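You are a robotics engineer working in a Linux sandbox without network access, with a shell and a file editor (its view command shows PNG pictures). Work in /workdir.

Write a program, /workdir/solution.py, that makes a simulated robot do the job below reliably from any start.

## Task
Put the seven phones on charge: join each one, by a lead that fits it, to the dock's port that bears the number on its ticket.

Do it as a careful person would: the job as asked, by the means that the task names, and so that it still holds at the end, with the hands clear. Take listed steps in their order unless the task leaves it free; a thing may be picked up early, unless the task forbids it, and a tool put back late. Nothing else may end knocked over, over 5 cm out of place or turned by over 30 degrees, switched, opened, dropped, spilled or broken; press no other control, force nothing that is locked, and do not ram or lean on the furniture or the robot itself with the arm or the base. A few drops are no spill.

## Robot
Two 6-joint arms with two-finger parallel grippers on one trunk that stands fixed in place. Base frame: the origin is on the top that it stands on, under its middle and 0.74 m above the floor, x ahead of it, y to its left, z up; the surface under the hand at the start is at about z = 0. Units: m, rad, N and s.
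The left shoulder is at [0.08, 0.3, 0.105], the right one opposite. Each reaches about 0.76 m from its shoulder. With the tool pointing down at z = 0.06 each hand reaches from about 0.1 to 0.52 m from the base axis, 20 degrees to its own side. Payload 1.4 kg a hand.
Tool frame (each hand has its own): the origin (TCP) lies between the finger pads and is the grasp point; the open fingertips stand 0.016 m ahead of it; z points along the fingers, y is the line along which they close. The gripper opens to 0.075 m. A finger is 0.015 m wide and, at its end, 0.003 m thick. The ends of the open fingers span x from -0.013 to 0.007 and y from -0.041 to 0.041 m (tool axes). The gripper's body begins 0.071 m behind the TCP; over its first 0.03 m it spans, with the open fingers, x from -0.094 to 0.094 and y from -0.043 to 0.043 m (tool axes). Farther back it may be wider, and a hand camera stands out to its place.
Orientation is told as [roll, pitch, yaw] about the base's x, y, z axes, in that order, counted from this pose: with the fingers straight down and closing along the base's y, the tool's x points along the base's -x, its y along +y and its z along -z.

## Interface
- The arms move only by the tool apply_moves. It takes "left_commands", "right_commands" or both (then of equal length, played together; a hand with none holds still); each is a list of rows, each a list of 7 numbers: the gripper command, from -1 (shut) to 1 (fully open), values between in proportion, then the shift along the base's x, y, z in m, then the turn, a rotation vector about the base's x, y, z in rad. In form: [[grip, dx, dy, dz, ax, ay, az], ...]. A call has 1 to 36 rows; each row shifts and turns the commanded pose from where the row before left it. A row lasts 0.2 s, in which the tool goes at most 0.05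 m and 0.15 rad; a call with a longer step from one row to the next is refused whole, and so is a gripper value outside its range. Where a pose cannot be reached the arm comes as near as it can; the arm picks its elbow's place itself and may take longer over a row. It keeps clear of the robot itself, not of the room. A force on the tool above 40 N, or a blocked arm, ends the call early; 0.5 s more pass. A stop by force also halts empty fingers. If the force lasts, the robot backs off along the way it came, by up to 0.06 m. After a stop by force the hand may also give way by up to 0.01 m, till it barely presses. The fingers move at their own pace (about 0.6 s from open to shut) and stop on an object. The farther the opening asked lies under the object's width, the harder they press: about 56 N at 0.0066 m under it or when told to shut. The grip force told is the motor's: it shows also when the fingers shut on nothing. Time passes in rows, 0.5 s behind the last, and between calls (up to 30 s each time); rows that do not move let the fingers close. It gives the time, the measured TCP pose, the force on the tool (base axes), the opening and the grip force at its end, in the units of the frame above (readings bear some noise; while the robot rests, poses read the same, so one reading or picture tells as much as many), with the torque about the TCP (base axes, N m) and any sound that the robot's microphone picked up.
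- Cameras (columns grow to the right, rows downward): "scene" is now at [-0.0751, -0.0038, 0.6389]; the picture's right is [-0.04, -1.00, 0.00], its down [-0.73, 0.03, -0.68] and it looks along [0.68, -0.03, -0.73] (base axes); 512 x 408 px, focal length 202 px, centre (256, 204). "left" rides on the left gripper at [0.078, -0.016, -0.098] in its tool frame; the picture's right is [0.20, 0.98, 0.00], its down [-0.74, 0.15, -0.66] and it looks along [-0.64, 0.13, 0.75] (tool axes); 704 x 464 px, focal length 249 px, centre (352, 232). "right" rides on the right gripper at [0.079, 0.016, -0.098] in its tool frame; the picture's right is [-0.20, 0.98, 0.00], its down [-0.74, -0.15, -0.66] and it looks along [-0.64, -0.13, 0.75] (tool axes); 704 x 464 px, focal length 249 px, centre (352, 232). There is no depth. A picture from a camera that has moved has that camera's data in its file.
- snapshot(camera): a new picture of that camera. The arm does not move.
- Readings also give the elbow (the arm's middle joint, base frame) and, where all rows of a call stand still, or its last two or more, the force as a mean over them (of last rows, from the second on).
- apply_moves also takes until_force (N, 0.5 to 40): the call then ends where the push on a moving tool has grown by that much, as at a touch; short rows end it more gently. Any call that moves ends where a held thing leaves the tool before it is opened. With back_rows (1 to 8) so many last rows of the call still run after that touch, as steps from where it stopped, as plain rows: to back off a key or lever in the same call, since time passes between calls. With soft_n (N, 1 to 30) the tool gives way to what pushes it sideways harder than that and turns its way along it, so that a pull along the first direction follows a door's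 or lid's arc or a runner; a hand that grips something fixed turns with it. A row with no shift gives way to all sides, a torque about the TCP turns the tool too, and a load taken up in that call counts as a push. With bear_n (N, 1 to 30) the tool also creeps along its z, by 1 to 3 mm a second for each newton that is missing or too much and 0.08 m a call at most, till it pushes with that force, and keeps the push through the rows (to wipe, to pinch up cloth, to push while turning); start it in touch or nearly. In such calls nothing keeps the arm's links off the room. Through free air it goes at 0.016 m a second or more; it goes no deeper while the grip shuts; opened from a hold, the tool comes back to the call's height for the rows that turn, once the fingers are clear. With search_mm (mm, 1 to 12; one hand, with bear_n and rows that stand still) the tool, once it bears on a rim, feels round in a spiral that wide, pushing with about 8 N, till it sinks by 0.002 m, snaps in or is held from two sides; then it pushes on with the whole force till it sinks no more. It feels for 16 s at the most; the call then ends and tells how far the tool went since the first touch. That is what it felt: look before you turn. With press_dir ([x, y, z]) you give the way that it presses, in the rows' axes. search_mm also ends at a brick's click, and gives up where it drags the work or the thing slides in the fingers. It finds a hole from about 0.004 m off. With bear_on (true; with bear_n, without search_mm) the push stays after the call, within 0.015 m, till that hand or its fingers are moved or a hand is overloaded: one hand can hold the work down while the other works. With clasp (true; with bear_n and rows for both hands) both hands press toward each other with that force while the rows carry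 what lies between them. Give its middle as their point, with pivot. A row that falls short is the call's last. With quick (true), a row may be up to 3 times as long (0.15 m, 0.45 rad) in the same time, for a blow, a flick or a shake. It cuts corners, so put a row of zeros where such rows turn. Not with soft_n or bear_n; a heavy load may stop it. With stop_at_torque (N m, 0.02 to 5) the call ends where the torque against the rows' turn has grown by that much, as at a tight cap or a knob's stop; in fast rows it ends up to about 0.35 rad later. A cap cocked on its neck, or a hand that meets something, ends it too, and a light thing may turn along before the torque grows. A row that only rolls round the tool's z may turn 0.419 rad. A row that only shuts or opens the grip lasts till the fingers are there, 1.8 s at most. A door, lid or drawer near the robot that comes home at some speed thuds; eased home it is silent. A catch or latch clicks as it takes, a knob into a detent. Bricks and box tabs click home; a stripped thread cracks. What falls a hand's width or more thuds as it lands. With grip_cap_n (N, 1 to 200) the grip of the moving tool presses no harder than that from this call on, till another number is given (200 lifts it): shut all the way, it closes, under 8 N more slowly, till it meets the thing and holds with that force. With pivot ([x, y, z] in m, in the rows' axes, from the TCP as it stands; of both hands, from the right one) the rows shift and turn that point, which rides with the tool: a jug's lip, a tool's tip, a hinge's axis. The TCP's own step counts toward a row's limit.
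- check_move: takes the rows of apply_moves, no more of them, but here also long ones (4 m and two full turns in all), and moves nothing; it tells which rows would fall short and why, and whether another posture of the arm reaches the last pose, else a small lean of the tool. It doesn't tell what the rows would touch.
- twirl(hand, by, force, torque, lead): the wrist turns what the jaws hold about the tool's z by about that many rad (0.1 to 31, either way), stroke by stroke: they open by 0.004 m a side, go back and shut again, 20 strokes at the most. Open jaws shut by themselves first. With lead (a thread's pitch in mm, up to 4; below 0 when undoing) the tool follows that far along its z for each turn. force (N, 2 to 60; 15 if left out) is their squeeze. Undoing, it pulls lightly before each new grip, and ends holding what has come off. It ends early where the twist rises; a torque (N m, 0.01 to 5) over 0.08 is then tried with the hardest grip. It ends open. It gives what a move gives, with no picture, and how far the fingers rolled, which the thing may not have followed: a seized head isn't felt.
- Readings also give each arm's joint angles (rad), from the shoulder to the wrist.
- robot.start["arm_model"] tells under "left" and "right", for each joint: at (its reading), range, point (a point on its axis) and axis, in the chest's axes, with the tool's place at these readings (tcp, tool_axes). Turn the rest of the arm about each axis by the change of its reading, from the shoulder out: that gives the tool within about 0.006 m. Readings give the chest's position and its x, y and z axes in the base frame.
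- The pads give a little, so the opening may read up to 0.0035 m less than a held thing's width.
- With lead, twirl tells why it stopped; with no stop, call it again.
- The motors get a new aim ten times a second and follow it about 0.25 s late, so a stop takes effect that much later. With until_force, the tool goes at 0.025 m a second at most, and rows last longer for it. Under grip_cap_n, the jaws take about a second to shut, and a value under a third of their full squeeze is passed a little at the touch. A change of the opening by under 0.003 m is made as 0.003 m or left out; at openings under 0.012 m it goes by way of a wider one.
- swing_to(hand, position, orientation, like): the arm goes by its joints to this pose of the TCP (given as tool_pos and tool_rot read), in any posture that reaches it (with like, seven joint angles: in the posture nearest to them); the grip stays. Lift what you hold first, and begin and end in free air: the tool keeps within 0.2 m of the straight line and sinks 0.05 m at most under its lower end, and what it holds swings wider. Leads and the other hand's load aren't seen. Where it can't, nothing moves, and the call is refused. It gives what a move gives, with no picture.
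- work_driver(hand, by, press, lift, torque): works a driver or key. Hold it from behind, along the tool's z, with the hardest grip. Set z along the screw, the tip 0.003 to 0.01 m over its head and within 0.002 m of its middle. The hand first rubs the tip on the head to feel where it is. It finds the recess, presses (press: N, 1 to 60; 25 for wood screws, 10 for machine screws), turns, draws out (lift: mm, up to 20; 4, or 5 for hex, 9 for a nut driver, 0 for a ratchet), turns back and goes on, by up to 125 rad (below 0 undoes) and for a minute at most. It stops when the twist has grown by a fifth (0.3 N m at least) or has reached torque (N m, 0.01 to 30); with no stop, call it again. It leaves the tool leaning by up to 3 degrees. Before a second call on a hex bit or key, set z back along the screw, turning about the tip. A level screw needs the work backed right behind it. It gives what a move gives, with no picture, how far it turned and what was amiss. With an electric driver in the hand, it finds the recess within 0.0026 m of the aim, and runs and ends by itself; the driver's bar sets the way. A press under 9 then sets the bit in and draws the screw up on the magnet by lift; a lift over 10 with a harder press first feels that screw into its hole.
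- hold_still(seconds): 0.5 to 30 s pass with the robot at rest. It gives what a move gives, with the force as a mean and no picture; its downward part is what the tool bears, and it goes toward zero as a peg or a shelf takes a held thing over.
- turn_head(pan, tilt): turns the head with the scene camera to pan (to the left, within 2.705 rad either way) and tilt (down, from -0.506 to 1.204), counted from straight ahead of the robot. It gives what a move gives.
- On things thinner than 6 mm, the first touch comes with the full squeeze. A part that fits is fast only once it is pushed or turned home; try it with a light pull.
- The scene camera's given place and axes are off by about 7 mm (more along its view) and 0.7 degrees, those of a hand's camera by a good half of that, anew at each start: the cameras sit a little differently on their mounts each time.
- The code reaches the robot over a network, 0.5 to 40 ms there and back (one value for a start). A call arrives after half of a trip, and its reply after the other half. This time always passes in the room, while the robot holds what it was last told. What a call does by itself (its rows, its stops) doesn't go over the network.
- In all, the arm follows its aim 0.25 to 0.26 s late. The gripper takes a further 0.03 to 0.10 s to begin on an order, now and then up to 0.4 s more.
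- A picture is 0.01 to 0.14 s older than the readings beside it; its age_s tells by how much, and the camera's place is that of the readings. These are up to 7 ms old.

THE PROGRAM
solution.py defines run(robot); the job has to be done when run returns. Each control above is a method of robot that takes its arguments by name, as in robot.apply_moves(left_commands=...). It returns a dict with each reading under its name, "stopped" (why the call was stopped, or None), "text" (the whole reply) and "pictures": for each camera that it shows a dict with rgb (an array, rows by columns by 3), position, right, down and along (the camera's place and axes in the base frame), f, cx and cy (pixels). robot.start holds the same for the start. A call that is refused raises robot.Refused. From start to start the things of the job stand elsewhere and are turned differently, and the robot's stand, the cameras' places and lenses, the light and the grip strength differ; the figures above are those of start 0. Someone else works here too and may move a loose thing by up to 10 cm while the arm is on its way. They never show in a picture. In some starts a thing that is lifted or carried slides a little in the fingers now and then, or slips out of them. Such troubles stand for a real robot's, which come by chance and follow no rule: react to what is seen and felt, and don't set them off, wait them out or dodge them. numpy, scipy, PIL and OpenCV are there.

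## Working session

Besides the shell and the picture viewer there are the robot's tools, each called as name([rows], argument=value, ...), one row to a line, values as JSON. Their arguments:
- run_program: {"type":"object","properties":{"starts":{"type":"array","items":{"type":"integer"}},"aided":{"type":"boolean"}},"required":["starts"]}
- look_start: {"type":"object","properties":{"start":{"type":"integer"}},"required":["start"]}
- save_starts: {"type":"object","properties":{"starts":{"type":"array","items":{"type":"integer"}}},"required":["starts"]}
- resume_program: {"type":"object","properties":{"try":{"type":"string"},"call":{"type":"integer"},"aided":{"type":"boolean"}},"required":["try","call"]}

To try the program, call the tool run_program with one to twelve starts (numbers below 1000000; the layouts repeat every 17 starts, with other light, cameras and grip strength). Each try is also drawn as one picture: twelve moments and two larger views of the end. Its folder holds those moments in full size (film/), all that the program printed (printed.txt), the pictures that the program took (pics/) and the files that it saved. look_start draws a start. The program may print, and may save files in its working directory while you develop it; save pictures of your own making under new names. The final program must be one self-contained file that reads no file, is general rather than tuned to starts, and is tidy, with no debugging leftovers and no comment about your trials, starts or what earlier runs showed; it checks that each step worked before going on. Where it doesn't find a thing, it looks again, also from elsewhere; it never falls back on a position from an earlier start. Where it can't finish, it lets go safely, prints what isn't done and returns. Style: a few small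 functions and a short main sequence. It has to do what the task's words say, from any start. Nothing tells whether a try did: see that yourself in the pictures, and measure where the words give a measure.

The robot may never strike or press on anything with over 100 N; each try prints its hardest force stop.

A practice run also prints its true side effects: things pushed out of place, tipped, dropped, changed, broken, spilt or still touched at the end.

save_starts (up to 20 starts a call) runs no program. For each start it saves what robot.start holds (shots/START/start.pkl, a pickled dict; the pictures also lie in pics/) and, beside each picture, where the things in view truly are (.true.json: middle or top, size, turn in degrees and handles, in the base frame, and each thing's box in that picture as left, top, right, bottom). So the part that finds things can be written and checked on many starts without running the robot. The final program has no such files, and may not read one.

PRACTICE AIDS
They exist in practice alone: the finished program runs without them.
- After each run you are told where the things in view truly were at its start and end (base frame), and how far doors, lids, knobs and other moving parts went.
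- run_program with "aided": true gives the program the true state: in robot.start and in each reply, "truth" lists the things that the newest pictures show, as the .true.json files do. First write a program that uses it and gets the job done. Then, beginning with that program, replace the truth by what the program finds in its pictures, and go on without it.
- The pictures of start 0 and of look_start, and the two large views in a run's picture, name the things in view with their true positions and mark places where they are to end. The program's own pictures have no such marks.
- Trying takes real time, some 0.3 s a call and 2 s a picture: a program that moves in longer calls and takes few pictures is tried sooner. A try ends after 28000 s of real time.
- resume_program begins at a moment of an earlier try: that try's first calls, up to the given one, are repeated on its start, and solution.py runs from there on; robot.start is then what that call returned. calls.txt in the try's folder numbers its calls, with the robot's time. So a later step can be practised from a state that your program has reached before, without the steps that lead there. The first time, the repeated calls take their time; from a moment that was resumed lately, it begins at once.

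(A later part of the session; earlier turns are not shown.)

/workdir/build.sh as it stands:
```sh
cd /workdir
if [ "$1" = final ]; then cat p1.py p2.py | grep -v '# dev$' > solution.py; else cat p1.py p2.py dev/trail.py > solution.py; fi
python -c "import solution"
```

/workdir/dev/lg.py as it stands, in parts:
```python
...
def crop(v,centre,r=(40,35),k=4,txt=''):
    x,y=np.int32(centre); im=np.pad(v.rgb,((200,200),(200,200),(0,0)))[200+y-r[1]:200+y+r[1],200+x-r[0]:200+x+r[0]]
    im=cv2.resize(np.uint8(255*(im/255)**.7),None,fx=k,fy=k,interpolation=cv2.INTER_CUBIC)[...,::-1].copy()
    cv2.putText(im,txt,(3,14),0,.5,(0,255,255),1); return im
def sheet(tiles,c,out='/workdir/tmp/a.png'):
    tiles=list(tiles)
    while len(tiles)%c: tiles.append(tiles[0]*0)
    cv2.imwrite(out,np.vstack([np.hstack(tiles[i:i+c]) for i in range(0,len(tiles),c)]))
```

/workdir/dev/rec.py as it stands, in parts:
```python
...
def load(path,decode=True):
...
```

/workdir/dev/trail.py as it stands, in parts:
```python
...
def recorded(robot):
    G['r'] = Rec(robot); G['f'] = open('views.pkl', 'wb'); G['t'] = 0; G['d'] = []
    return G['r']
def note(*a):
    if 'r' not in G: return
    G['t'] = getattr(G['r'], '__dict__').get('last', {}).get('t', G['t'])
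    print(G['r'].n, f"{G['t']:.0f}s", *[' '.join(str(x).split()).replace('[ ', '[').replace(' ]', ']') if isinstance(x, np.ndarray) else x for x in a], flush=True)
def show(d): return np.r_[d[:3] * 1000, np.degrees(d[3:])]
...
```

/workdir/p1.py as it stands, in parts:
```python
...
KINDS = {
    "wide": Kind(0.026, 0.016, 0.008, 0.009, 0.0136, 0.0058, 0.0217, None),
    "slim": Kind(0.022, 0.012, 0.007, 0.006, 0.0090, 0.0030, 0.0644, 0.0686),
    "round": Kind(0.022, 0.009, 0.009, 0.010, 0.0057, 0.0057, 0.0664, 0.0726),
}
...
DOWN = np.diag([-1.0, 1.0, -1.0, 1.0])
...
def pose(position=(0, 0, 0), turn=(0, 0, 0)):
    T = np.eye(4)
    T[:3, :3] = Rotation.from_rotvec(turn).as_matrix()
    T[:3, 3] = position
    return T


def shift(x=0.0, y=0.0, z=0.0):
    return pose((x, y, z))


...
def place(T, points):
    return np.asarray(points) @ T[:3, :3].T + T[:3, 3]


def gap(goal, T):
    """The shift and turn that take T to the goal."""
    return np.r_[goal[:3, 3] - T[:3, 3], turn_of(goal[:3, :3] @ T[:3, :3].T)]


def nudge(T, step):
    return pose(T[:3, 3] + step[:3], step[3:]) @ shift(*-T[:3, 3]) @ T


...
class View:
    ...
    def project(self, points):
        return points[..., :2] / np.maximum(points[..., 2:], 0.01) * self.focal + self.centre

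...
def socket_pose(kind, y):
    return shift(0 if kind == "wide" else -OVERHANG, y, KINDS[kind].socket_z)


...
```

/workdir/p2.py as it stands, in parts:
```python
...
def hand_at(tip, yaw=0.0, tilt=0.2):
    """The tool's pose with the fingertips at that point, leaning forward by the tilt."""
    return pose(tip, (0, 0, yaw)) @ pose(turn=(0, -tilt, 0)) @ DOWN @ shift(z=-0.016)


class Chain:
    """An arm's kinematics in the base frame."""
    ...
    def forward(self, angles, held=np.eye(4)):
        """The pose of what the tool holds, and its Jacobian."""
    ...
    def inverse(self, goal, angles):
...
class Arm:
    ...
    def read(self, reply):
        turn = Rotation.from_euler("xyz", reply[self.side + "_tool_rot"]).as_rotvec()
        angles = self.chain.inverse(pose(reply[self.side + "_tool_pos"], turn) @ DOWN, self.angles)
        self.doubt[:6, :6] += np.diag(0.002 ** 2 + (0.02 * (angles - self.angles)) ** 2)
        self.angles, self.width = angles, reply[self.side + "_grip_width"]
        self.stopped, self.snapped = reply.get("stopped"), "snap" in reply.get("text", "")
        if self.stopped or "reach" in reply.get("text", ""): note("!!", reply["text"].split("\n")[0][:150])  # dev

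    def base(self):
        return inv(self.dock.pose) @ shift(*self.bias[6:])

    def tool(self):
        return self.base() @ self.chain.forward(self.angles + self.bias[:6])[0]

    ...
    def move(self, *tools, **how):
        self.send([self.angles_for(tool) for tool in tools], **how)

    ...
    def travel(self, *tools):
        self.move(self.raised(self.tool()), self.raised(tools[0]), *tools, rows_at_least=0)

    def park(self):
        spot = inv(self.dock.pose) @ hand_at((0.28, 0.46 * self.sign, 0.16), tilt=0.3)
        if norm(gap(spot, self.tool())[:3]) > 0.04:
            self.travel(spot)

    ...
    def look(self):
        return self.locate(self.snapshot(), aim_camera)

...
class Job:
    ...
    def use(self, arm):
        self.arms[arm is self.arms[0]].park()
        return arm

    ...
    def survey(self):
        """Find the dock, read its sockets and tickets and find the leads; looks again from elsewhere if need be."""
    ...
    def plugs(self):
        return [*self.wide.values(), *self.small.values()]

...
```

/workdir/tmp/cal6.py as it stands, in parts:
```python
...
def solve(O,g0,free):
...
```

```bash
cd /workdir && python - <<'E'
import re
for d,keys in (('011_start0',['red wide try 1','white wide try 2','black slim try 1']),('011_start12',['blue wide try 1','white slim try 1'])):
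    for part in open(f'runs/{d}/printed.txt').read().split(' == ')[1:]:
        if any(part.startswith(k) for k in keys):
            print(part.split('\n')[0]); print('\n'.join([re.sub(r'\s+',' ',l)[:90] for l in part.split('\n') if ' line ' in l or '!!' in l][:12]))
E
python - <<'E'
import sys; sys.path.insert(0,'/workdir/dev')
from rec import load
L=load('/workdir/runs/011_start0/log.pkl',False)
import collections,re
C=collections.Counter()
for n,k,r in L[1:]:
    for l in r.get('text','').split('\n'):
        if not l.startswith(('t:','left_','right_','chest','head')): C[re.sub(r'-?\d+\.?\d*','#',l)[:260]]+=1
for l,c in C.most_common(30): print(c,l)
print([k for k in L[5][2]], [k for k in L[4][2]])
E
```

```text
red wide try 1 [-58 203 15] to [0 220 0] ('left', 0, 0.72, True)
188 155s line [-13.8 -2.8 -6.6 -0.3 0.3 0.2] true [-13.7 -1. -5.7 0. 0. 2.]
190 155s line [-10.4 -1.3 -3.1 0. -0.3 0.6] true [-10.7 -0. -1.4 0. -1. 2.]
192 155s line [-7.7 0.5 -0. 0.5 -0.8 1.] true [-7.7 2. 1.6 0. -1. 2.]
194 155s line [-2.6 -0.8 1.9 0.4 -1.1 1.] true [-2.7 1. 2.9 0. -2. 2.]
196 155s line [-2. 0.8 0.4 0.9 -1.1 1.4] true [-2.7 2.3 1.9 0.1 -2. 3.]
198 155s line [-1.6 0.9 0.5 0.9 -1.1 1.5] true [-1.7 2.3 1.9 0.1 -2. 3.]
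200 155s line [-1.7 0.9 -0.8 0.9 -0.9 1.4] true [-1.7 2.3 0.9 0.1 -2. 3.]
202 155s line [-0.8 0.2 -0.1 0.9 -1.1 1.2] true [-0.7 2.3 0.9 0.1 -2. 3.]
white wide try 2 [-24 287 -30] to [0 308 0] ('left', 0, 0.72, True)
758 480s line [-14.3 -3.9 -4.1 -0. 0.8 -0.7] true [-13.7 -3.9 -3.7 0. 0. -1.]
760 480s line [-11.5 -1.7 -2.6 0.2 0.4 -0.4] true [-10.7 -1.6 -1.7 0. 0. 0.]
762 480s line [-5.3 0.7 1.1 0.6 -0.4 0.2] true [-4.7 1.4 1.6 0. -1. 0.]
764 480s line [-2.9 0.7 0. 0.6 -0.1 0.2] true [-1.7 1.4 0.6 0. -1. 0.]
766 480s line [-1.5 0.7 -0.8 0.6 0.2 0.3] true [-0.7 1.4 0.6 0. -1. 0.]
768 480s line [-1.4 0.7 -0.6 0.6 0.2 0.2] true [-0.7 1.4 0.6 0. -1. 0.]
770 480s line [-1.4 -0. -0.6 0.6 0.1 -0.] true [-0.7 0.4 0.6 0. -1. 0.]
772 480s line [-1.3 0.1 -0.6 0.6 0.1 -0.1] true [-0.7 0.4 0.6 0. -1. 0.]
774 480s line [-1.4 0. -0.6 0.6 0.3 -0.] true [-0.7 0.4 0.3 0. 0. 0.]
776 480s line [-0.6 -0. -0.6 0.6 0.3 -0.] true [0.3 0.4 0.3 0. 0. 0.]
black slim try 1 [-135 -38 92] to [-13 -88 0] ('right', 0, 0.72, True)
951 751s line [-12.8 14.1 -4.7 2.1 0.4 1.2] true [-12.2 14.6 -3.4 0. 0. 1.]
953 751s line [-8.8 12.5 -1.5 1.9 -0.5 0.6] true [-8.2 12.6 -0.2 0. -1. 1.]
955 751s line [-5.4 11.5 0.9 1.7 -1.4 0.1] true [-5.2 11.4 2.1 0. -2. 0.]
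957 751s line [-1.4 9.9 -0.8 0.9 -2. -0.7] true [-1.2 10.4 0.3 0. -3. 0.]
959 751s line [-1. 7. -0.5 0.4 -2.2 -1.2] true [-0.2 7.1 0.3 -0. -3. -1.]
961 751s line [-1.9 -6.6 -0.4 -2. -2.6 -2.7] true [-1.2 -6.4 0.3 -0.1 -3. -3.]
963 751s line [-1.5 -7.4 -0.6 -2.1 -2.6 -2.7] true [-1.2 -7.4 0.3 -0.1 -3. -3.]
965 751s line [-2. -4.1 0. -1.4 -2.2 -2.2] true [-2.2 -4.1 1.3 -0.1 -3. -2.]
967 751s line [-2.7 -1.7 -0.6 -0.9 -1.9 -1.8] true [-2.2 -1.1 0.3 -0.1 -3. -2.]
969 751s line [-2.7 -0.6 -0.4 -0.7 -1.8 -1.6] true [-2.2 0.1 1.1 -0. -2. -1.]
971 751s line [-2.2 0.1 -0.5 -0.6 -1.8 -1.5] true [-2.2 -0.1 0.1 -0. -2. -2.]
973 751s line [-1.7 0.6 -0.8 -0.7 -1.7 -1.4] true [-1.2 1.1 0.1 -0. -2. -1.]
blue wide try 1 [-27 28 -7] to [0 132 0] ('left', 0, 0.72, True)
33 4s line [-13.1 3.1 -6.3 0.7 0.8 0.3] true [-12.7 3.6 -5.7 0. 0. 0.]
35 4s line [-8.3 -0.5 -2.3 0.2 0.1 0.2] true [-8.7 0.6 -1.4 0. -1. 0.]
37 4s line [-5. -0.8 -0.6 0.1 -0.5 0.5] true [-4.7 -0.4 0.6 0. -1. 0.]
39 4s line [-2.4 0.3 0.3 0.4 -0.8 0.8] true [-2.7 0.9 1.9 0. -2. 1.]
41 4s line [-1.4 -0.4 -0.8 0.5 -0.6 0.8] true [-1.7 -0.1 -0.4 0. -1. 1.]
43 4s line [-0.4 -0.2 -0.5 0.5 -0.9 0.9] true [-0.7 0.9 0.6 0. -1. 1.]
51 82s !! t: 81.5
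53 82s line [2.3 2.8 0. 0.3 -1.5 1.] true [-5.9 3.6 18.1 0. -35. 0.]
55 82s line [-0.4 -0.2 1.4 -0.7 -1.2 0.4] true [-8.7 0.4 18.9 -0.3 -34. -1.]
57 82s line [-1.8 0.6 0.1 -0.6 -1.1 0.4] true [-9.7 1.4 17.9 -0.3 -34. -1.]
59 82s line [-1.6 0.5 0.3 -0.7 -1.2 0.4] true [-9.7 1.4 17.9 -0.3 -34. -1.]
61 82s line [-1.5 0.5 0.3 -0.7 -1.2 0.4] true [-9.7 1.4 17.9 -0.3 -34. -1.]
white slim try 1 [-164 124 -75] to [-13 176 0] ('left', 0, 0.72, True)
938 672s line [-14.5 -5.2 -5.6 -1. 0.7 -0.9] true [-13.2 -4.6 -5.6 0. 1. -1.]
940 672s line [-10.6 -3.8 -2.2 -0.6 -0.1 -0.3] true [-10.2 -3.4 -2.4 0. 0. 0.]
942 672s line [-7.4 0.1 0.8 0.4 -0.9 0.7] true [-6.2 0.9 0.8 0. -1. 1.]
944 672s line [-3.9 0.7 -1.3 0.8 -0.9 1.] true [-3.2 1.9 -1.2 0. -1. 1.]
946 672s line [-2.6 0.3 -0.1 0.7 -1.1 1.1] true [-1.2 0.9 -0.2 0. -1. 1.]
948 672s line [-1.5 -0.1 -0.2 0.8 -1.1 1.1] true [-0.2 0.9 -0.2 0. -1. 1.]
950 672s line [-1.4 -0.2 -0.2 0.9 -0.9 1.1] true [-0.2 0.9 -0.2 0. -1. 1.]
952 672s line [-1.2 -0.2 -0.2 1. -0.8 1.1] true [-0.2 0.9 -0.2 0. -1. 1.]
959 850s !! t: 850.2
961 850s line [-0.7 1.5 -3.7 0.5 -0.1 0.4] true [-3. 1.6 7. 0. -19. 0.]
963 850s line [-1. 2.1 10.3 -0.5 -1.6 1.] true [-4.1 2.9 19.4 0.2 -21. 1.]
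965 850s line [-1.9 1.7 9.3 -0.6 -1.4 0.7] true [-4. 2.9 18.2 0.2 -20. 1.]
714 stops so far: #, the hardest at # N
546 taken
399 left joints allow a turn about the tool's z of: [#, #]
379 right joints allow a turn about the tool's z of: [#, #]
10 stopped in row # (right hand): the force on the tool passed its limit at # N (the readings are from after the stop); the commanded pose is now the measured one
8 heard: snap
5 right hand out of reach, approached as far as the arm can: row # (row #: the arm would meet the robot's body; short by # m and # rad)
2 stopped in row # (left hand): the force on the tool passed its limit at # N (the readings are from after the stop); the commanded pose is now the measured one
2 heard: pop
1 left hand out of reach, approached as far as the arm can: row # (row #: the arm would meet the robot's body; short by # m and # rad)
1 stopped in row # (left hand): the arm was blocked; the commanded pose is now the measured one
['stopped', 'text', 't', 'left_tool_pos', 'left_tool_rot', 'left_wrist_force', 'left_torque', 'left_grip_width', 'left_grip_force', 'left_joint angles', 'left_elbow', 'right_tool_pos', 'right_tool_rot', 'right_wrist_force', 'right_torque', 'right_grip_width', 'right_grip_force', 'right_joint angles', 'right_elbow', "left joints allow a turn about the tool's z of", 'chest position', 'chest axes', 'head pan, tilt', 'truth', 'pictures', 'wall'] ['stopped', 'text', 't', 'left_tool_pos', 'left_tool_rot', 'left_wrist_force', 'left_torque', 'left_grip_width', 'left_grip_force', 'left_joint angles', 'left_elbow', 'right_tool_pos', 'right_tool_rot', 'right_wrist_force', 'right_torque', 'right_grip_width', 'right_grip_force', 'right_joint angles', 'right_elbow', 'right hand out of reach, approached as far as the arm can', "right joints allow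 a turn about the tool's z of", 'chest position', 'chest axes', 'head pan, tilt', 'truth', 'pictures', 'wall']
```

```bash
cd /workdir && cat > tmp/u3.py <<'E'
import sys; sys.path.insert(0,'dev')
from lg import *
np.set_printoptions(precision=1,suppress=True,linewidth=200)
OUT={}
for d in ('011_start0','011_start12','011_start13','011_start9'):
  L=load(f'runs/{d}/log.pkl',False); st=L[0][2]
  for side in ('left','right'):
    ch=Chain(st,side); rd=lambda r:pose(r[side+'_tool_pos'],Rotation.from_euler('xyz',r[side+'_tool_rot']).as_rotvec())@DOWN
    C=rd(st); q=ch.inverse(C,ch.rest); a=q; R=[]
    for n,(nm,k,r) in enumerate(L):
        if nm!='apply_moves': continue
        if 'out of reach' in r['text'] and side in r['text'].split('out of reach')[0][-14:]: C=None
        if r['stopped']: C=rd(r) if side+' hand' in r['stopped'] or side+' hand' in r['text'] else None; q=ch.inverse(rd(r),q); a=q; continue
        if side+'_commands' not in k or C is None: continue
        for row in k[side+'_commands']: C=nudge(C,np.array(row[1:]))
        q1=ch.inverse(rd(r),q); a1=ch.inverse(C,q1); R.append(np.r_[n,a1-q1,q1-q,a1-a,q1]); q,a=q1,a1
    OUT[d,side]=np.array(R); print(d,side,len(R))
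pickle.dump(OUT,open('tmp/u3.pkl','wb'))
im=np.full((len(OUT)*170,6*230,3),255,np.uint8)
for i,(k,R) in enumerate(OUT.items()):
  for j in range(6):
    cx,cy=j*230+115,i*170+85
    cv2.line(im,(cx-110,cy),(cx+110,cy),(200,200,200)); cv2.line(im,(cx,cy-80),(cx,cy+80),(200,200,200))
    for t in (-20,-10,10,20): cv2.line(im,(cx-110,cy-t*3),(cx+110,cy-t*3),(235,235,235))
    for r in R:
        x=np.arcsinh(r[7+j]/0.001)*15; y=r[1+j]*3000
        if abs(y)<84: cv2.circle(im,(int(cx+x),int(cy-y)),1,(200,0,0),-1)
cv2.imwrite('tmp/a.png',im)
E
python tmp/u3.py
```

```text
011_start0 left 224
011_start0 right 284
011_start12 left 310
011_start12 right 405
011_start13 left 88
011_start13 right 262
011_start9 left 186
011_start9 right 635
```

View /workdir/tmp/a.png

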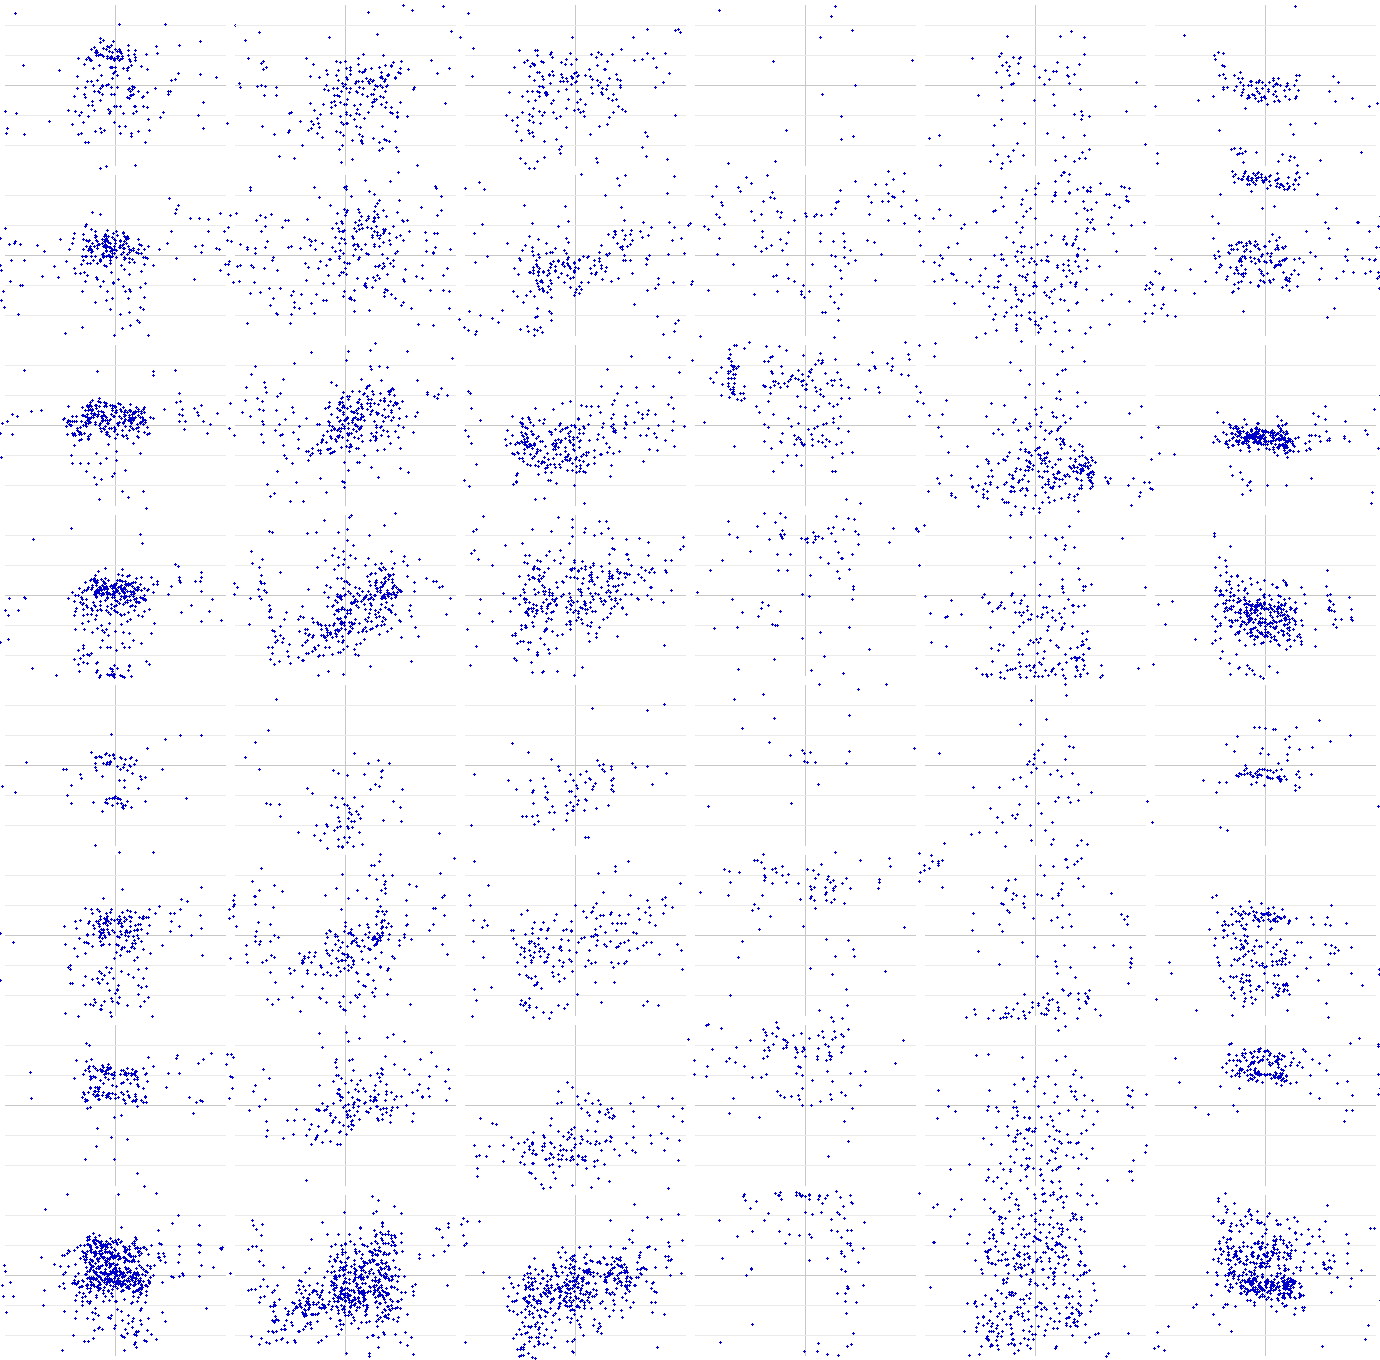

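```bash
cd /workdir && sed -i 's/hand_at((0.28, 0.46 \* self.sign, 0.16), tilt=0.3)/hand_at((0.25, 0.33 * self.sign, 0.17), tilt=0.3)/' p2.py && cat > dev/x2.py <<'E'
def path(arm, aims, counts, rest=0):
    rows = []
    for a, b, n in zip(aims, aims[1:], counts):
        P = [arm.chain.forward(q)[0] for q in np.linspace(a, b, n + 1)]
        rows += [[-0.6, *map(float, s)] for s in map(gap, P[1:], P)]
    arm.read(arm.robot.apply_moves(**{arm.side + '_commands': rows + [[-0.6, 0, 0, 0, 0, 0, 0]] * rest}))
def run(robot):
    robot = recorded(robot); job = Job(robot); job.take_in = lambda *a: []
    for p in job.plugs(): p.pose = np.eye(4)
    job.survey()
    pin = DOWN @ pose((0.026, 0, -0.030), (0, 0.72, 0)); pin = inv(hand_at((-0.032, 0, 0), 0, 0.72))
    for arm, kind, y in ((job.arms[0], 'wide', 0.22), (job.arms[1], 'slim', -0.088), (job.arms[1], 'wide', -0.22)):
        job.use(arm); arm.opening = 0.015; goal = shift(-0.008) @ socket_pose(kind, y)
        for mode in 'ABCDE':
            arm.travel(shift(-0.03) @ goal @ inv(pin)); arm.move(goal @ inv(pin)); arm.look()
            aim = arm.angles; J = np.kron(np.eye(2), arm.base()[:3, :3]) @ arm.chain.forward(aim + arm.bias[:6], pin)[1]
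            v = solve(J, np.eye(6)[0]); m = np.array([0.03, 0.03, 0.03, 0.08, 0.08, 0.06]); out = []
            for i in range(6):
                if i == 5: goal = shift(0.004) @ goal
                new = aim + solve(J, gap(goal, arm.tool() @ pin)) * (i > 0)
                d = np.sign(v) * np.maximum(abs(v) * 0.02, m + abs(v) * 0.008)
                if mode == 'A': path(arm, [aim, new - 0.02 * v, new], [2, 4])
                if mode == 'B': path(arm, [aim, new - d, new - 0.008 * v, new], [2, 2, 3])
                if mode == 'C': path(arm, [aim, new - d, new], [2, 5])
                if mode == 'D': path(arm, [aim, new - d, new], [2, 12])
                if mode == 'E': path(arm, [aim] + [new - 0.01 * v + np.sign(v) * m * k for k in (-0.7, 0.55, -0.42, 0.32, -0.24, 0.17, -0.1, 0)] + [new], [2] * 8 + [4])
                arm.look(); out.append(show(gap(arm.tool() @ pin, goal)))
            goal = shift(-0.004) @ goal
            note('ILC', arm.side[0], kind, mode, *[o[:3] for o in out], out[-1][3:])
        note('ILC v', v)
    print('\n' * 3000)
E
cat p1.py p2.py dev/trail.py dev/x2.py > solution.py; python -c "import solution"
```

```text
(no output)
```

run_program(starts=[0,9,12,13], aided=true)

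```text
start 0: the program ran to its end; ended at 333 s after 248 calls; force stops 0; side effects: none; picture: runs/015_start0/film.png
truly, at the start (base frame, m): white dock lead middle [0.201, 0.233, 0.002]; white wide plug middle [0.306, 0.244, 0.004], turned -95.0 degrees; white slim plug middle [0.303, 0.205, 0.004], turned -95.0 degrees; red dock lead middle [0.295, 0.15, 0.002]; red wide plug middle [0.392, 0.191, 0.004], turned -75.0 degrees; red slim plug middle [0.402, 0.152, 0.004], turned -78.0 degrees; grey dock lead middle [0.301, 0.078, 0.002]; grey wide plug middle [0.402, 0.095, 0.004], turned -88.0 degrees; grey round plug middle [0.409, 0.058, 0.005], turned -96.0 degrees; blue dock lead middle [0.285, -0.004, 0.003]; blue wide plug middle [0.389, 0.017, 0.004], turned -90.0 degrees; blue slim plug middle [0.39, -0.023, 0.004], turned -90.0 degrees; black dock lead middle [0.235, -0.04, 0.002]; black wide plug middle [0.336, -0.009, 0.004], turned -84.0 degrees; yellow dock lead middle [0.279, -0.236, 0.003]; yellow wide plug middle [0.359, -0.172, 0.004], turned -71.0 degrees
truly, at the end (base frame, m): white dock lead middle [0.201, 0.233, 0.002]; white wide plug middle [0.306, 0.244, 0.004], turned -95.0 degrees; white slim plug middle [0.303, 0.205, 0.004], turned -95.0 degrees; red dock lead middle [0.295, 0.15, 0.002]; red wide plug middle [0.392, 0.191, 0.004], turned -75.0 degrees; red slim plug middle [0.402, 0.152, 0.004], turned -78.0 degrees; grey dock lead middle [0.301, 0.078, 0.002]; grey wide plug middle [0.402, 0.095, 0.004], turned -88.0 degrees; grey round plug middle [0.409, 0.058, 0.005], turned -96.0 degrees; blue dock lead middle [0.285, -0.004, 0.003]; blue wide plug middle [0.389, 0.017, 0.004], turned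 -90.0 degrees; black dock lead middle [0.235, -0.04, 0.002]; black wide plug middle [0.336, -0.009, 0.004], turned -84.0 degrees; yellow dock lead middle [0.279, -0.236, 0.003]; yellow wide plug middle [0.359, -0.172, 0.004], turned -71.0 degrees; yellow round plug middle [0.389, -0.213, 0.005], turned -66.0 degrees

start 9: the program ran to its end; ended at 358 s after 266 calls; force stops 0; side effects: none; picture: runs/015_start9/film.png
truly, at the start (base frame, m): white dock lead middle [0.246, 0.172, 0.002]; white wide plug middle [0.349, 0.201, 0.004], turned -86.0 degrees; white slim plug middle [0.352, 0.161, 0.004], turned -86.0 degrees; red dock lead middle [0.254, 0.093, 0.002]; red wide plug middle [0.359, 0.078, 0.004], turned -109.0 degrees; red slim plug middle [0.346, 0.039, 0.004], turned -110.0 degrees; grey dock lead middle [0.32, 0.095, 0.003]; grey wide plug middle [0.426, 0.092, 0.004], turned -104.0 degrees; grey round plug middle [0.419, 0.052, 0.005], turned -101.0 degrees; blue dock lead middle [0.255, -0.084, 0.002]; blue wide plug middle [0.36, -0.096, 0.004], turned -108.0 degrees; blue slim plug middle [0.349, -0.134, 0.004], turned -108.0 degrees; black dock lead middle [0.324, -0.244, 0.003]; black wide plug middle [0.411, -0.189, 0.004], turned -72.0 degrees; black slim plug middle [0.431, -0.225, 0.004], turned -73.0 degrees; yellow dock lead middle [0.233, -0.206, 0.002]
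truly, at the end (base frame, m): white dock lead middle [0.246, 0.172, 0.002]; white wide plug middle [0.349, 0.201, 0.004], turned -86.0 degrees; white slim plug middle [0.352, 0.161, 0.004], turned -86.0 degrees; red dock lead middle [0.254, 0.093, 0.002]; red wide plug middle [0.359, 0.078, 0.004], turned -109.0 degrees; red slim plug middle [0.346, 0.039, 0.004], turned -110.0 degrees; grey dock lead middle [0.32, 0.095, 0.003]; grey wide plug middle [0.426, 0.092, 0.004], turned -104.0 degrees; grey round plug middle [0.419, 0.052, 0.005], turned -101.0 degrees; blue dock lead middle [0.255, -0.084, 0.002]; blue wide plug middle [0.36, -0.096, 0.004], turned -108.0 degrees; blue slim plug middle [0.349, -0.134, 0.004], turned -108.0 degrees; black dock lead middle [0.324, -0.244, 0.003]; black wide plug middle [0.411, -0.189, 0.004], turned -72.0 degrees; black slim plug middle [0.431, -0.225, 0.004], turned -73.0 degrees; yellow dock lead middle [0.233, -0.206, 0.002]

start 12: the program ran to its end; ended at 331 s after 248 calls; force stops 0; side effects: none; picture: runs/015_start12/film.png
truly, at the start (base frame, m): white dock lead middle [0.178, 0.137, 0.002]; white wide plug middle [0.282, 0.159, 0.004], turned -89.0 degrees; white slim plug middle [0.283, 0.119, 0.004], turned -89.0 degrees; red dock lead middle [0.322, 0.258, 0.002]; red wide plug middle [0.42, 0.22, 0.004], turned -123.0 degrees; red slim plug middle [0.399, 0.185, 0.004], turned -123.0 degrees; grey dock lead middle [0.251, 0.019, 0.002]; grey wide plug middle [0.356, 0.032, 0.004], turned -94.0 degrees; blue dock lead middle [0.32, 0.012, 0.006]; blue wide plug middle [0.424, 0.019, 0.004], turned -97.0 degrees; blue slim plug middle [0.42, -0.021, 0.004], turned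 -97.0 degrees; black dock lead middle [0.257, -0.057, 0.002]; black wide plug middle [0.363, -0.058, 0.004], turned -102.0 degrees; black slim plug middle [0.356, -0.098, 0.004], turned -102.0 degrees; yellow dock lead middle [0.283, -0.228, 0.002]; yellow wide plug middle [0.382, -0.189, 0.004], turned -80.0 degrees
truly, at the end (base frame, m): white dock lead middle [0.178, 0.137, 0.002]; white wide plug middle [0.282, 0.159, 0.004], turned -89.0 degrees; white slim plug middle [0.283, 0.119, 0.004], turned -89.0 degrees; red dock lead middle [0.322, 0.258, 0.002]; red wide plug middle [0.42, 0.22, 0.004], turned -123.0 degrees; red slim plug middle [0.399, 0.185, 0.004], turned -123.0 degrees; grey dock lead middle [0.251, 0.019, 0.002]; grey wide plug middle [0.356, 0.032, 0.004], turned -94.0 degrees; blue dock lead middle [0.32, 0.012, 0.006]; blue wide plug middle [0.424, 0.019, 0.004], turned -97.0 degrees; black dock lead middle [0.257, -0.057, 0.002]; black wide plug middle [0.363, -0.058, 0.004], turned -102.0 degrees; black slim plug middle [0.356, -0.098, 0.004], turned -102.0 degrees; yellow dock lead middle [0.283, -0.228, 0.002]; yellow wide plug middle [0.382, -0.189, 0.004], turned -80.0 degrees; yellow round plug middle [0.391, -0.228, 0.005], turned -80.0 degrees

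start 13: the program ran to its end; ended at 329 s after 248 calls; force stops 0; side effects: none; picture: runs/015_start13/film.png
truly, at the start (base frame, m): white dock lead middle [0.257, 0.336, 0.003]; white wide plug middle [0.354, 0.379, 0.004], turned -81.0 degrees; white slim plug middle [0.363, 0.339, 0.004], turned -78.0 degrees; red dock lead middle [0.241, 0.313, 0.004]; red wide plug middle [0.346, 0.294, 0.004], turned -112.0 degrees; red slim plug middle [0.33, 0.256, 0.004], turned -108.0 degrees; grey dock lead middle [0.325, 0.189, 0.002]; grey wide plug middle [0.415, 0.244, 0.004], turned -69.0 degrees; grey round plug middle [0.431, 0.208, 0.005], turned -69.0 degrees; blue dock lead middle [0.263, 0.044, 0.003]; blue wide plug middle [0.358, 0.095, 0.004], turned -73.0 degrees; blue slim plug middle [0.365, 0.059, 0.004], turned -72.0 degrees; black dock lead middle [0.267, 0.016, 0.005]; black wide plug middle [0.372, 0.008, 0.004], turned -105.0 degrees; black slim plug middle [0.363, -0.03, 0.004], turned -101.0 degrees; yellow dock lead middle [0.295, -0.123, 0.002]
truly, at the end (base frame, m): white dock lead middle [0.257, 0.336, 0.003]; white wide plug middle [0.354, 0.379, 0.004], turned -81.0 degrees; white slim plug middle [0.363, 0.339, 0.004], turned -78.0 degrees; red dock lead middle [0.241, 0.313, 0.004]; red wide plug middle [0.346, 0.294, 0.004], turned -112.0 degrees; red slim plug middle [0.33, 0.256, 0.004], turned -108.0 degrees; grey dock lead middle [0.325, 0.189, 0.002]; grey wide plug middle [0.415, 0.244, 0.004], turned -69.0 degrees; grey round plug middle [0.431, 0.208, 0.005], turned -69.0 degrees; blue dock lead middle [0.263, 0.044, 0.003]; blue wide plug middle [0.358, 0.095, 0.004], turned -73.0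 degrees; blue slim plug middle [0.365, 0.059, 0.004], turned -72.0 degrees; black dock lead middle [0.267, 0.016, 0.005]; black wide plug middle [0.372, 0.008, 0.004], turned -105.0 degrees; black slim plug middle [0.363, -0.03, 0.004], turned -101.0 degrees; yellow dock lead middle [0.295, -0.123, 0.002]
```

```bash
cd /workdir; cat > tmp/u4.py <<'E'
import re,glob,numpy as np,collections,sys
np.set_printoptions(precision=2,suppress=True,linewidth=200)
def arrs(l): return [np.array(x.replace(',',' ').split(),float) for x in re.findall(r'\[([-\d\. ,e]+)\]',l)]
D=collections.defaultdict(list)
for d in sorted(glob.glob(f'runs/{sys.argv[1]}_start*')):
    for l in open(d+'/printed.txt'):
        if 'ILC v' in l and d.endswith('t0'): print(l.strip())
        elif 'ILC' in l and 'ILC v' not in l and not (d.endswith('9') and ' r ' in l): D[l.split()[5]].append(arrs(l))
for m,A in D.items():
    A=np.array(A); print(m,len(A),*np.sqrt((A**2).mean(0)),'mean0',A[:,0].mean(0))
E
python tmp/u4.py 015; grep -h 'ILC.* [AB] ' runs/015_start0/printed.txt runs/015_start13/printed.txt | cut -c9-
```

```text
97 4s ILC v [-1.2 3.6 -3.4 -0.4 -0.8 -1.]
173 4s ILC v [-1.9 2.8 -3. -0.4 -1. -1.7]
248 4s ILC v [-0.9 3.6 -3.6 -0.1 -0.6 -0.7]
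A 10 [4.09 1.77 4.41] [0.94 0.7  0.81] [0.67 0.82 0.74] [0.59 0.81 0.6 ] [0.94 0.88 1.07] [0.63 0.93 1.16] [0.16 0.18 0.09] mean0 [-3.5  -0.25 -4.12]
B 10 [2.89 2.17 4.35] [0.67 0.67 0.78] [0.97 0.68 0.92] [0.8  0.52 0.98] [0.85 0.56 0.85] [0.79 0.5  0.96] [0.13 0.17 0.16] mean0 [-2.62 -0.52 -4.19]
C 10 [2.62 1.37 3.84] [1.5  0.68 1.25] [1.05 0.78 0.65] [0.91 1.05 1.07] [0.62 0.71 1.  ] [1.12 0.94 0.89] [0.15 0.16 0.18] mean0 [-2.23 -0.41 -3.62]
D 10 [2.31 1.75 3.62] [1.   0.65 0.4 ] [1.18 0.78 1.04] [0.76 0.51 0.87] [1.12 0.74 1.09] [1.03 0.8  0.86] [0.15 0.21 0.2 ] mean0 [-2.1  -0.73 -3.39]
E 10 [1.91 1.52 3.74] [1.19 0.53 0.91] [0.68 0.74 0.56] [1.   0.62 0.84] [1.44 0.47 1.41] [1.24 0.97 1.36] [0.2  0.2  0.19] mean0 [-1.39 -0.59 -3.22]
C l wide A [-5.3 1. -5.] [1.2 -0.3 0.5] [-0. 0. 0.3] [0.1 -1.3 -0.5] [-1.2 1.5 -0.4] [1.3 0.1 -0.9] [-0.3 0.1 0.1]
C l wide B [-4.4 2. -3.8] [-0.2 -0.1 0.6] [-1.3 1. -1.3] [1.5 -0.2 1.] [-0.2 -0.2 -0.3] [-0.1 -0.4 -1.4] [-0. -0.1 0.1]
LC r slim A [-3.5 -0.2 -4.5] [1. 0.1 1.6] [-0.8 1.7 -0.5] [0. 0.6 -0.] [0.3 -1.2 -2.6] [-0.2 0.5 2.] [-0.1 -0.4 -0.]
LC r slim B [-0.9 -1.8 -4.4] [0.6 0.6 1.4] [-2.2 -1.1 -0.3] [0.9 0.4 -1.4] [-0.7 -0.7 0.5] [-0.2 0.8 0.1] [0.1 -0. -0.1]
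LC r wide A [-1.7 -2.5 -5.1] [-1.1 0.4 -0.6] [0.1 -0.3 0.6] [-1.2 1.2 0.3] [1.8 1.8 0.8] [-0.1 -2.3 -1.4] [-0.1 0.1 -0.1]
LC r wide B [-0.6 -2.2 -3.2] [1.2 1.6 0.5] [-0.4 -0.7 -1.6] [0.7 -0.2 1.9] [0.2 -0.4 0.9] [0.3 0.3 -1.6] [0. 0.2 0.]
C l wide A [-3.4 -0.1 -7.] [1.1 0.7 0.3] [-0.3 0.7 1.3] [-0.5 0.5 -0.5] [0.7 -0.1 -0.5] [-0.3 -0. -0.8] [-0. 0.1 -0.]
C l wide B [-3. 1. -6.7] [-0. 0.2 0.5] [1. 0.1 0.8] [1.3 -0.3 -0.4] [0.5 -0.2 0.5] [-1.9 -0.1 0.1] [0.1 -0. -0.2]
LC r slim A [-5.5 -1.2 -3.1] [1. -0.2 -0.6] [0.7 0.7 -0.2] [0.4 0.4 0.7] [-1.5 0.1 -1.] [0.4 0.6 1.8] [-0. -0.1 -0.1]
LC r slim B [-2.9 -3. -2.8] [-0.5 -0.3 -1.] [0.9 0.7 0.9] [-0.1 1.4 1.] [-0. -1. -0.3] [0.3 1. 1.2] [0.2 -0.2 0.1]
LC r wide A [-0.4 3.3 -3.5] [0.7 -1.2 -0.8] [0.9 -1. -0.4] [-0.3 0.7 -0.1] [-0.7 0.2 0.8] [-0.6 -1.2 -1.3] [0.1 0.1 -0.]
LC r wide B [-4. -3. -3.1] [-0.2 -0.2 -0.1] [-0.5 1.1 0.4] [0.4 -0.1 0.3] [2.2 -0.2 1.2] [-1.1 0.1 -1.1] [-0.2 -0.3 -0.]
```

```bash
cd /workdir && bash build.sh && cat > tmp/u5.py <<'E'
import sys,re; sys.path.insert(0,'dev')
from lg import *
A=pickle.load(open('tmp/t7.pkl','rb')); tiles=[]
for i,(s,n,c,H,V,E) in enumerate(A):
    if E is None or abs(E[5])>1: continue
    k=KINDS[c[1]]; M=inv(V[0].mount)@H
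    for v in (V[0],V[-1]):
        ctr=v.project(place(M,(-0.012,0,0))); tiles.append(crop(v,ctr,(28,32),3,f'{i} {c[0]} {np.degrees(E[4]):.0f}'))
print(len(tiles)); sheet(tiles[:64],8)
E
python tmp/u5.py
```

```text
80
```

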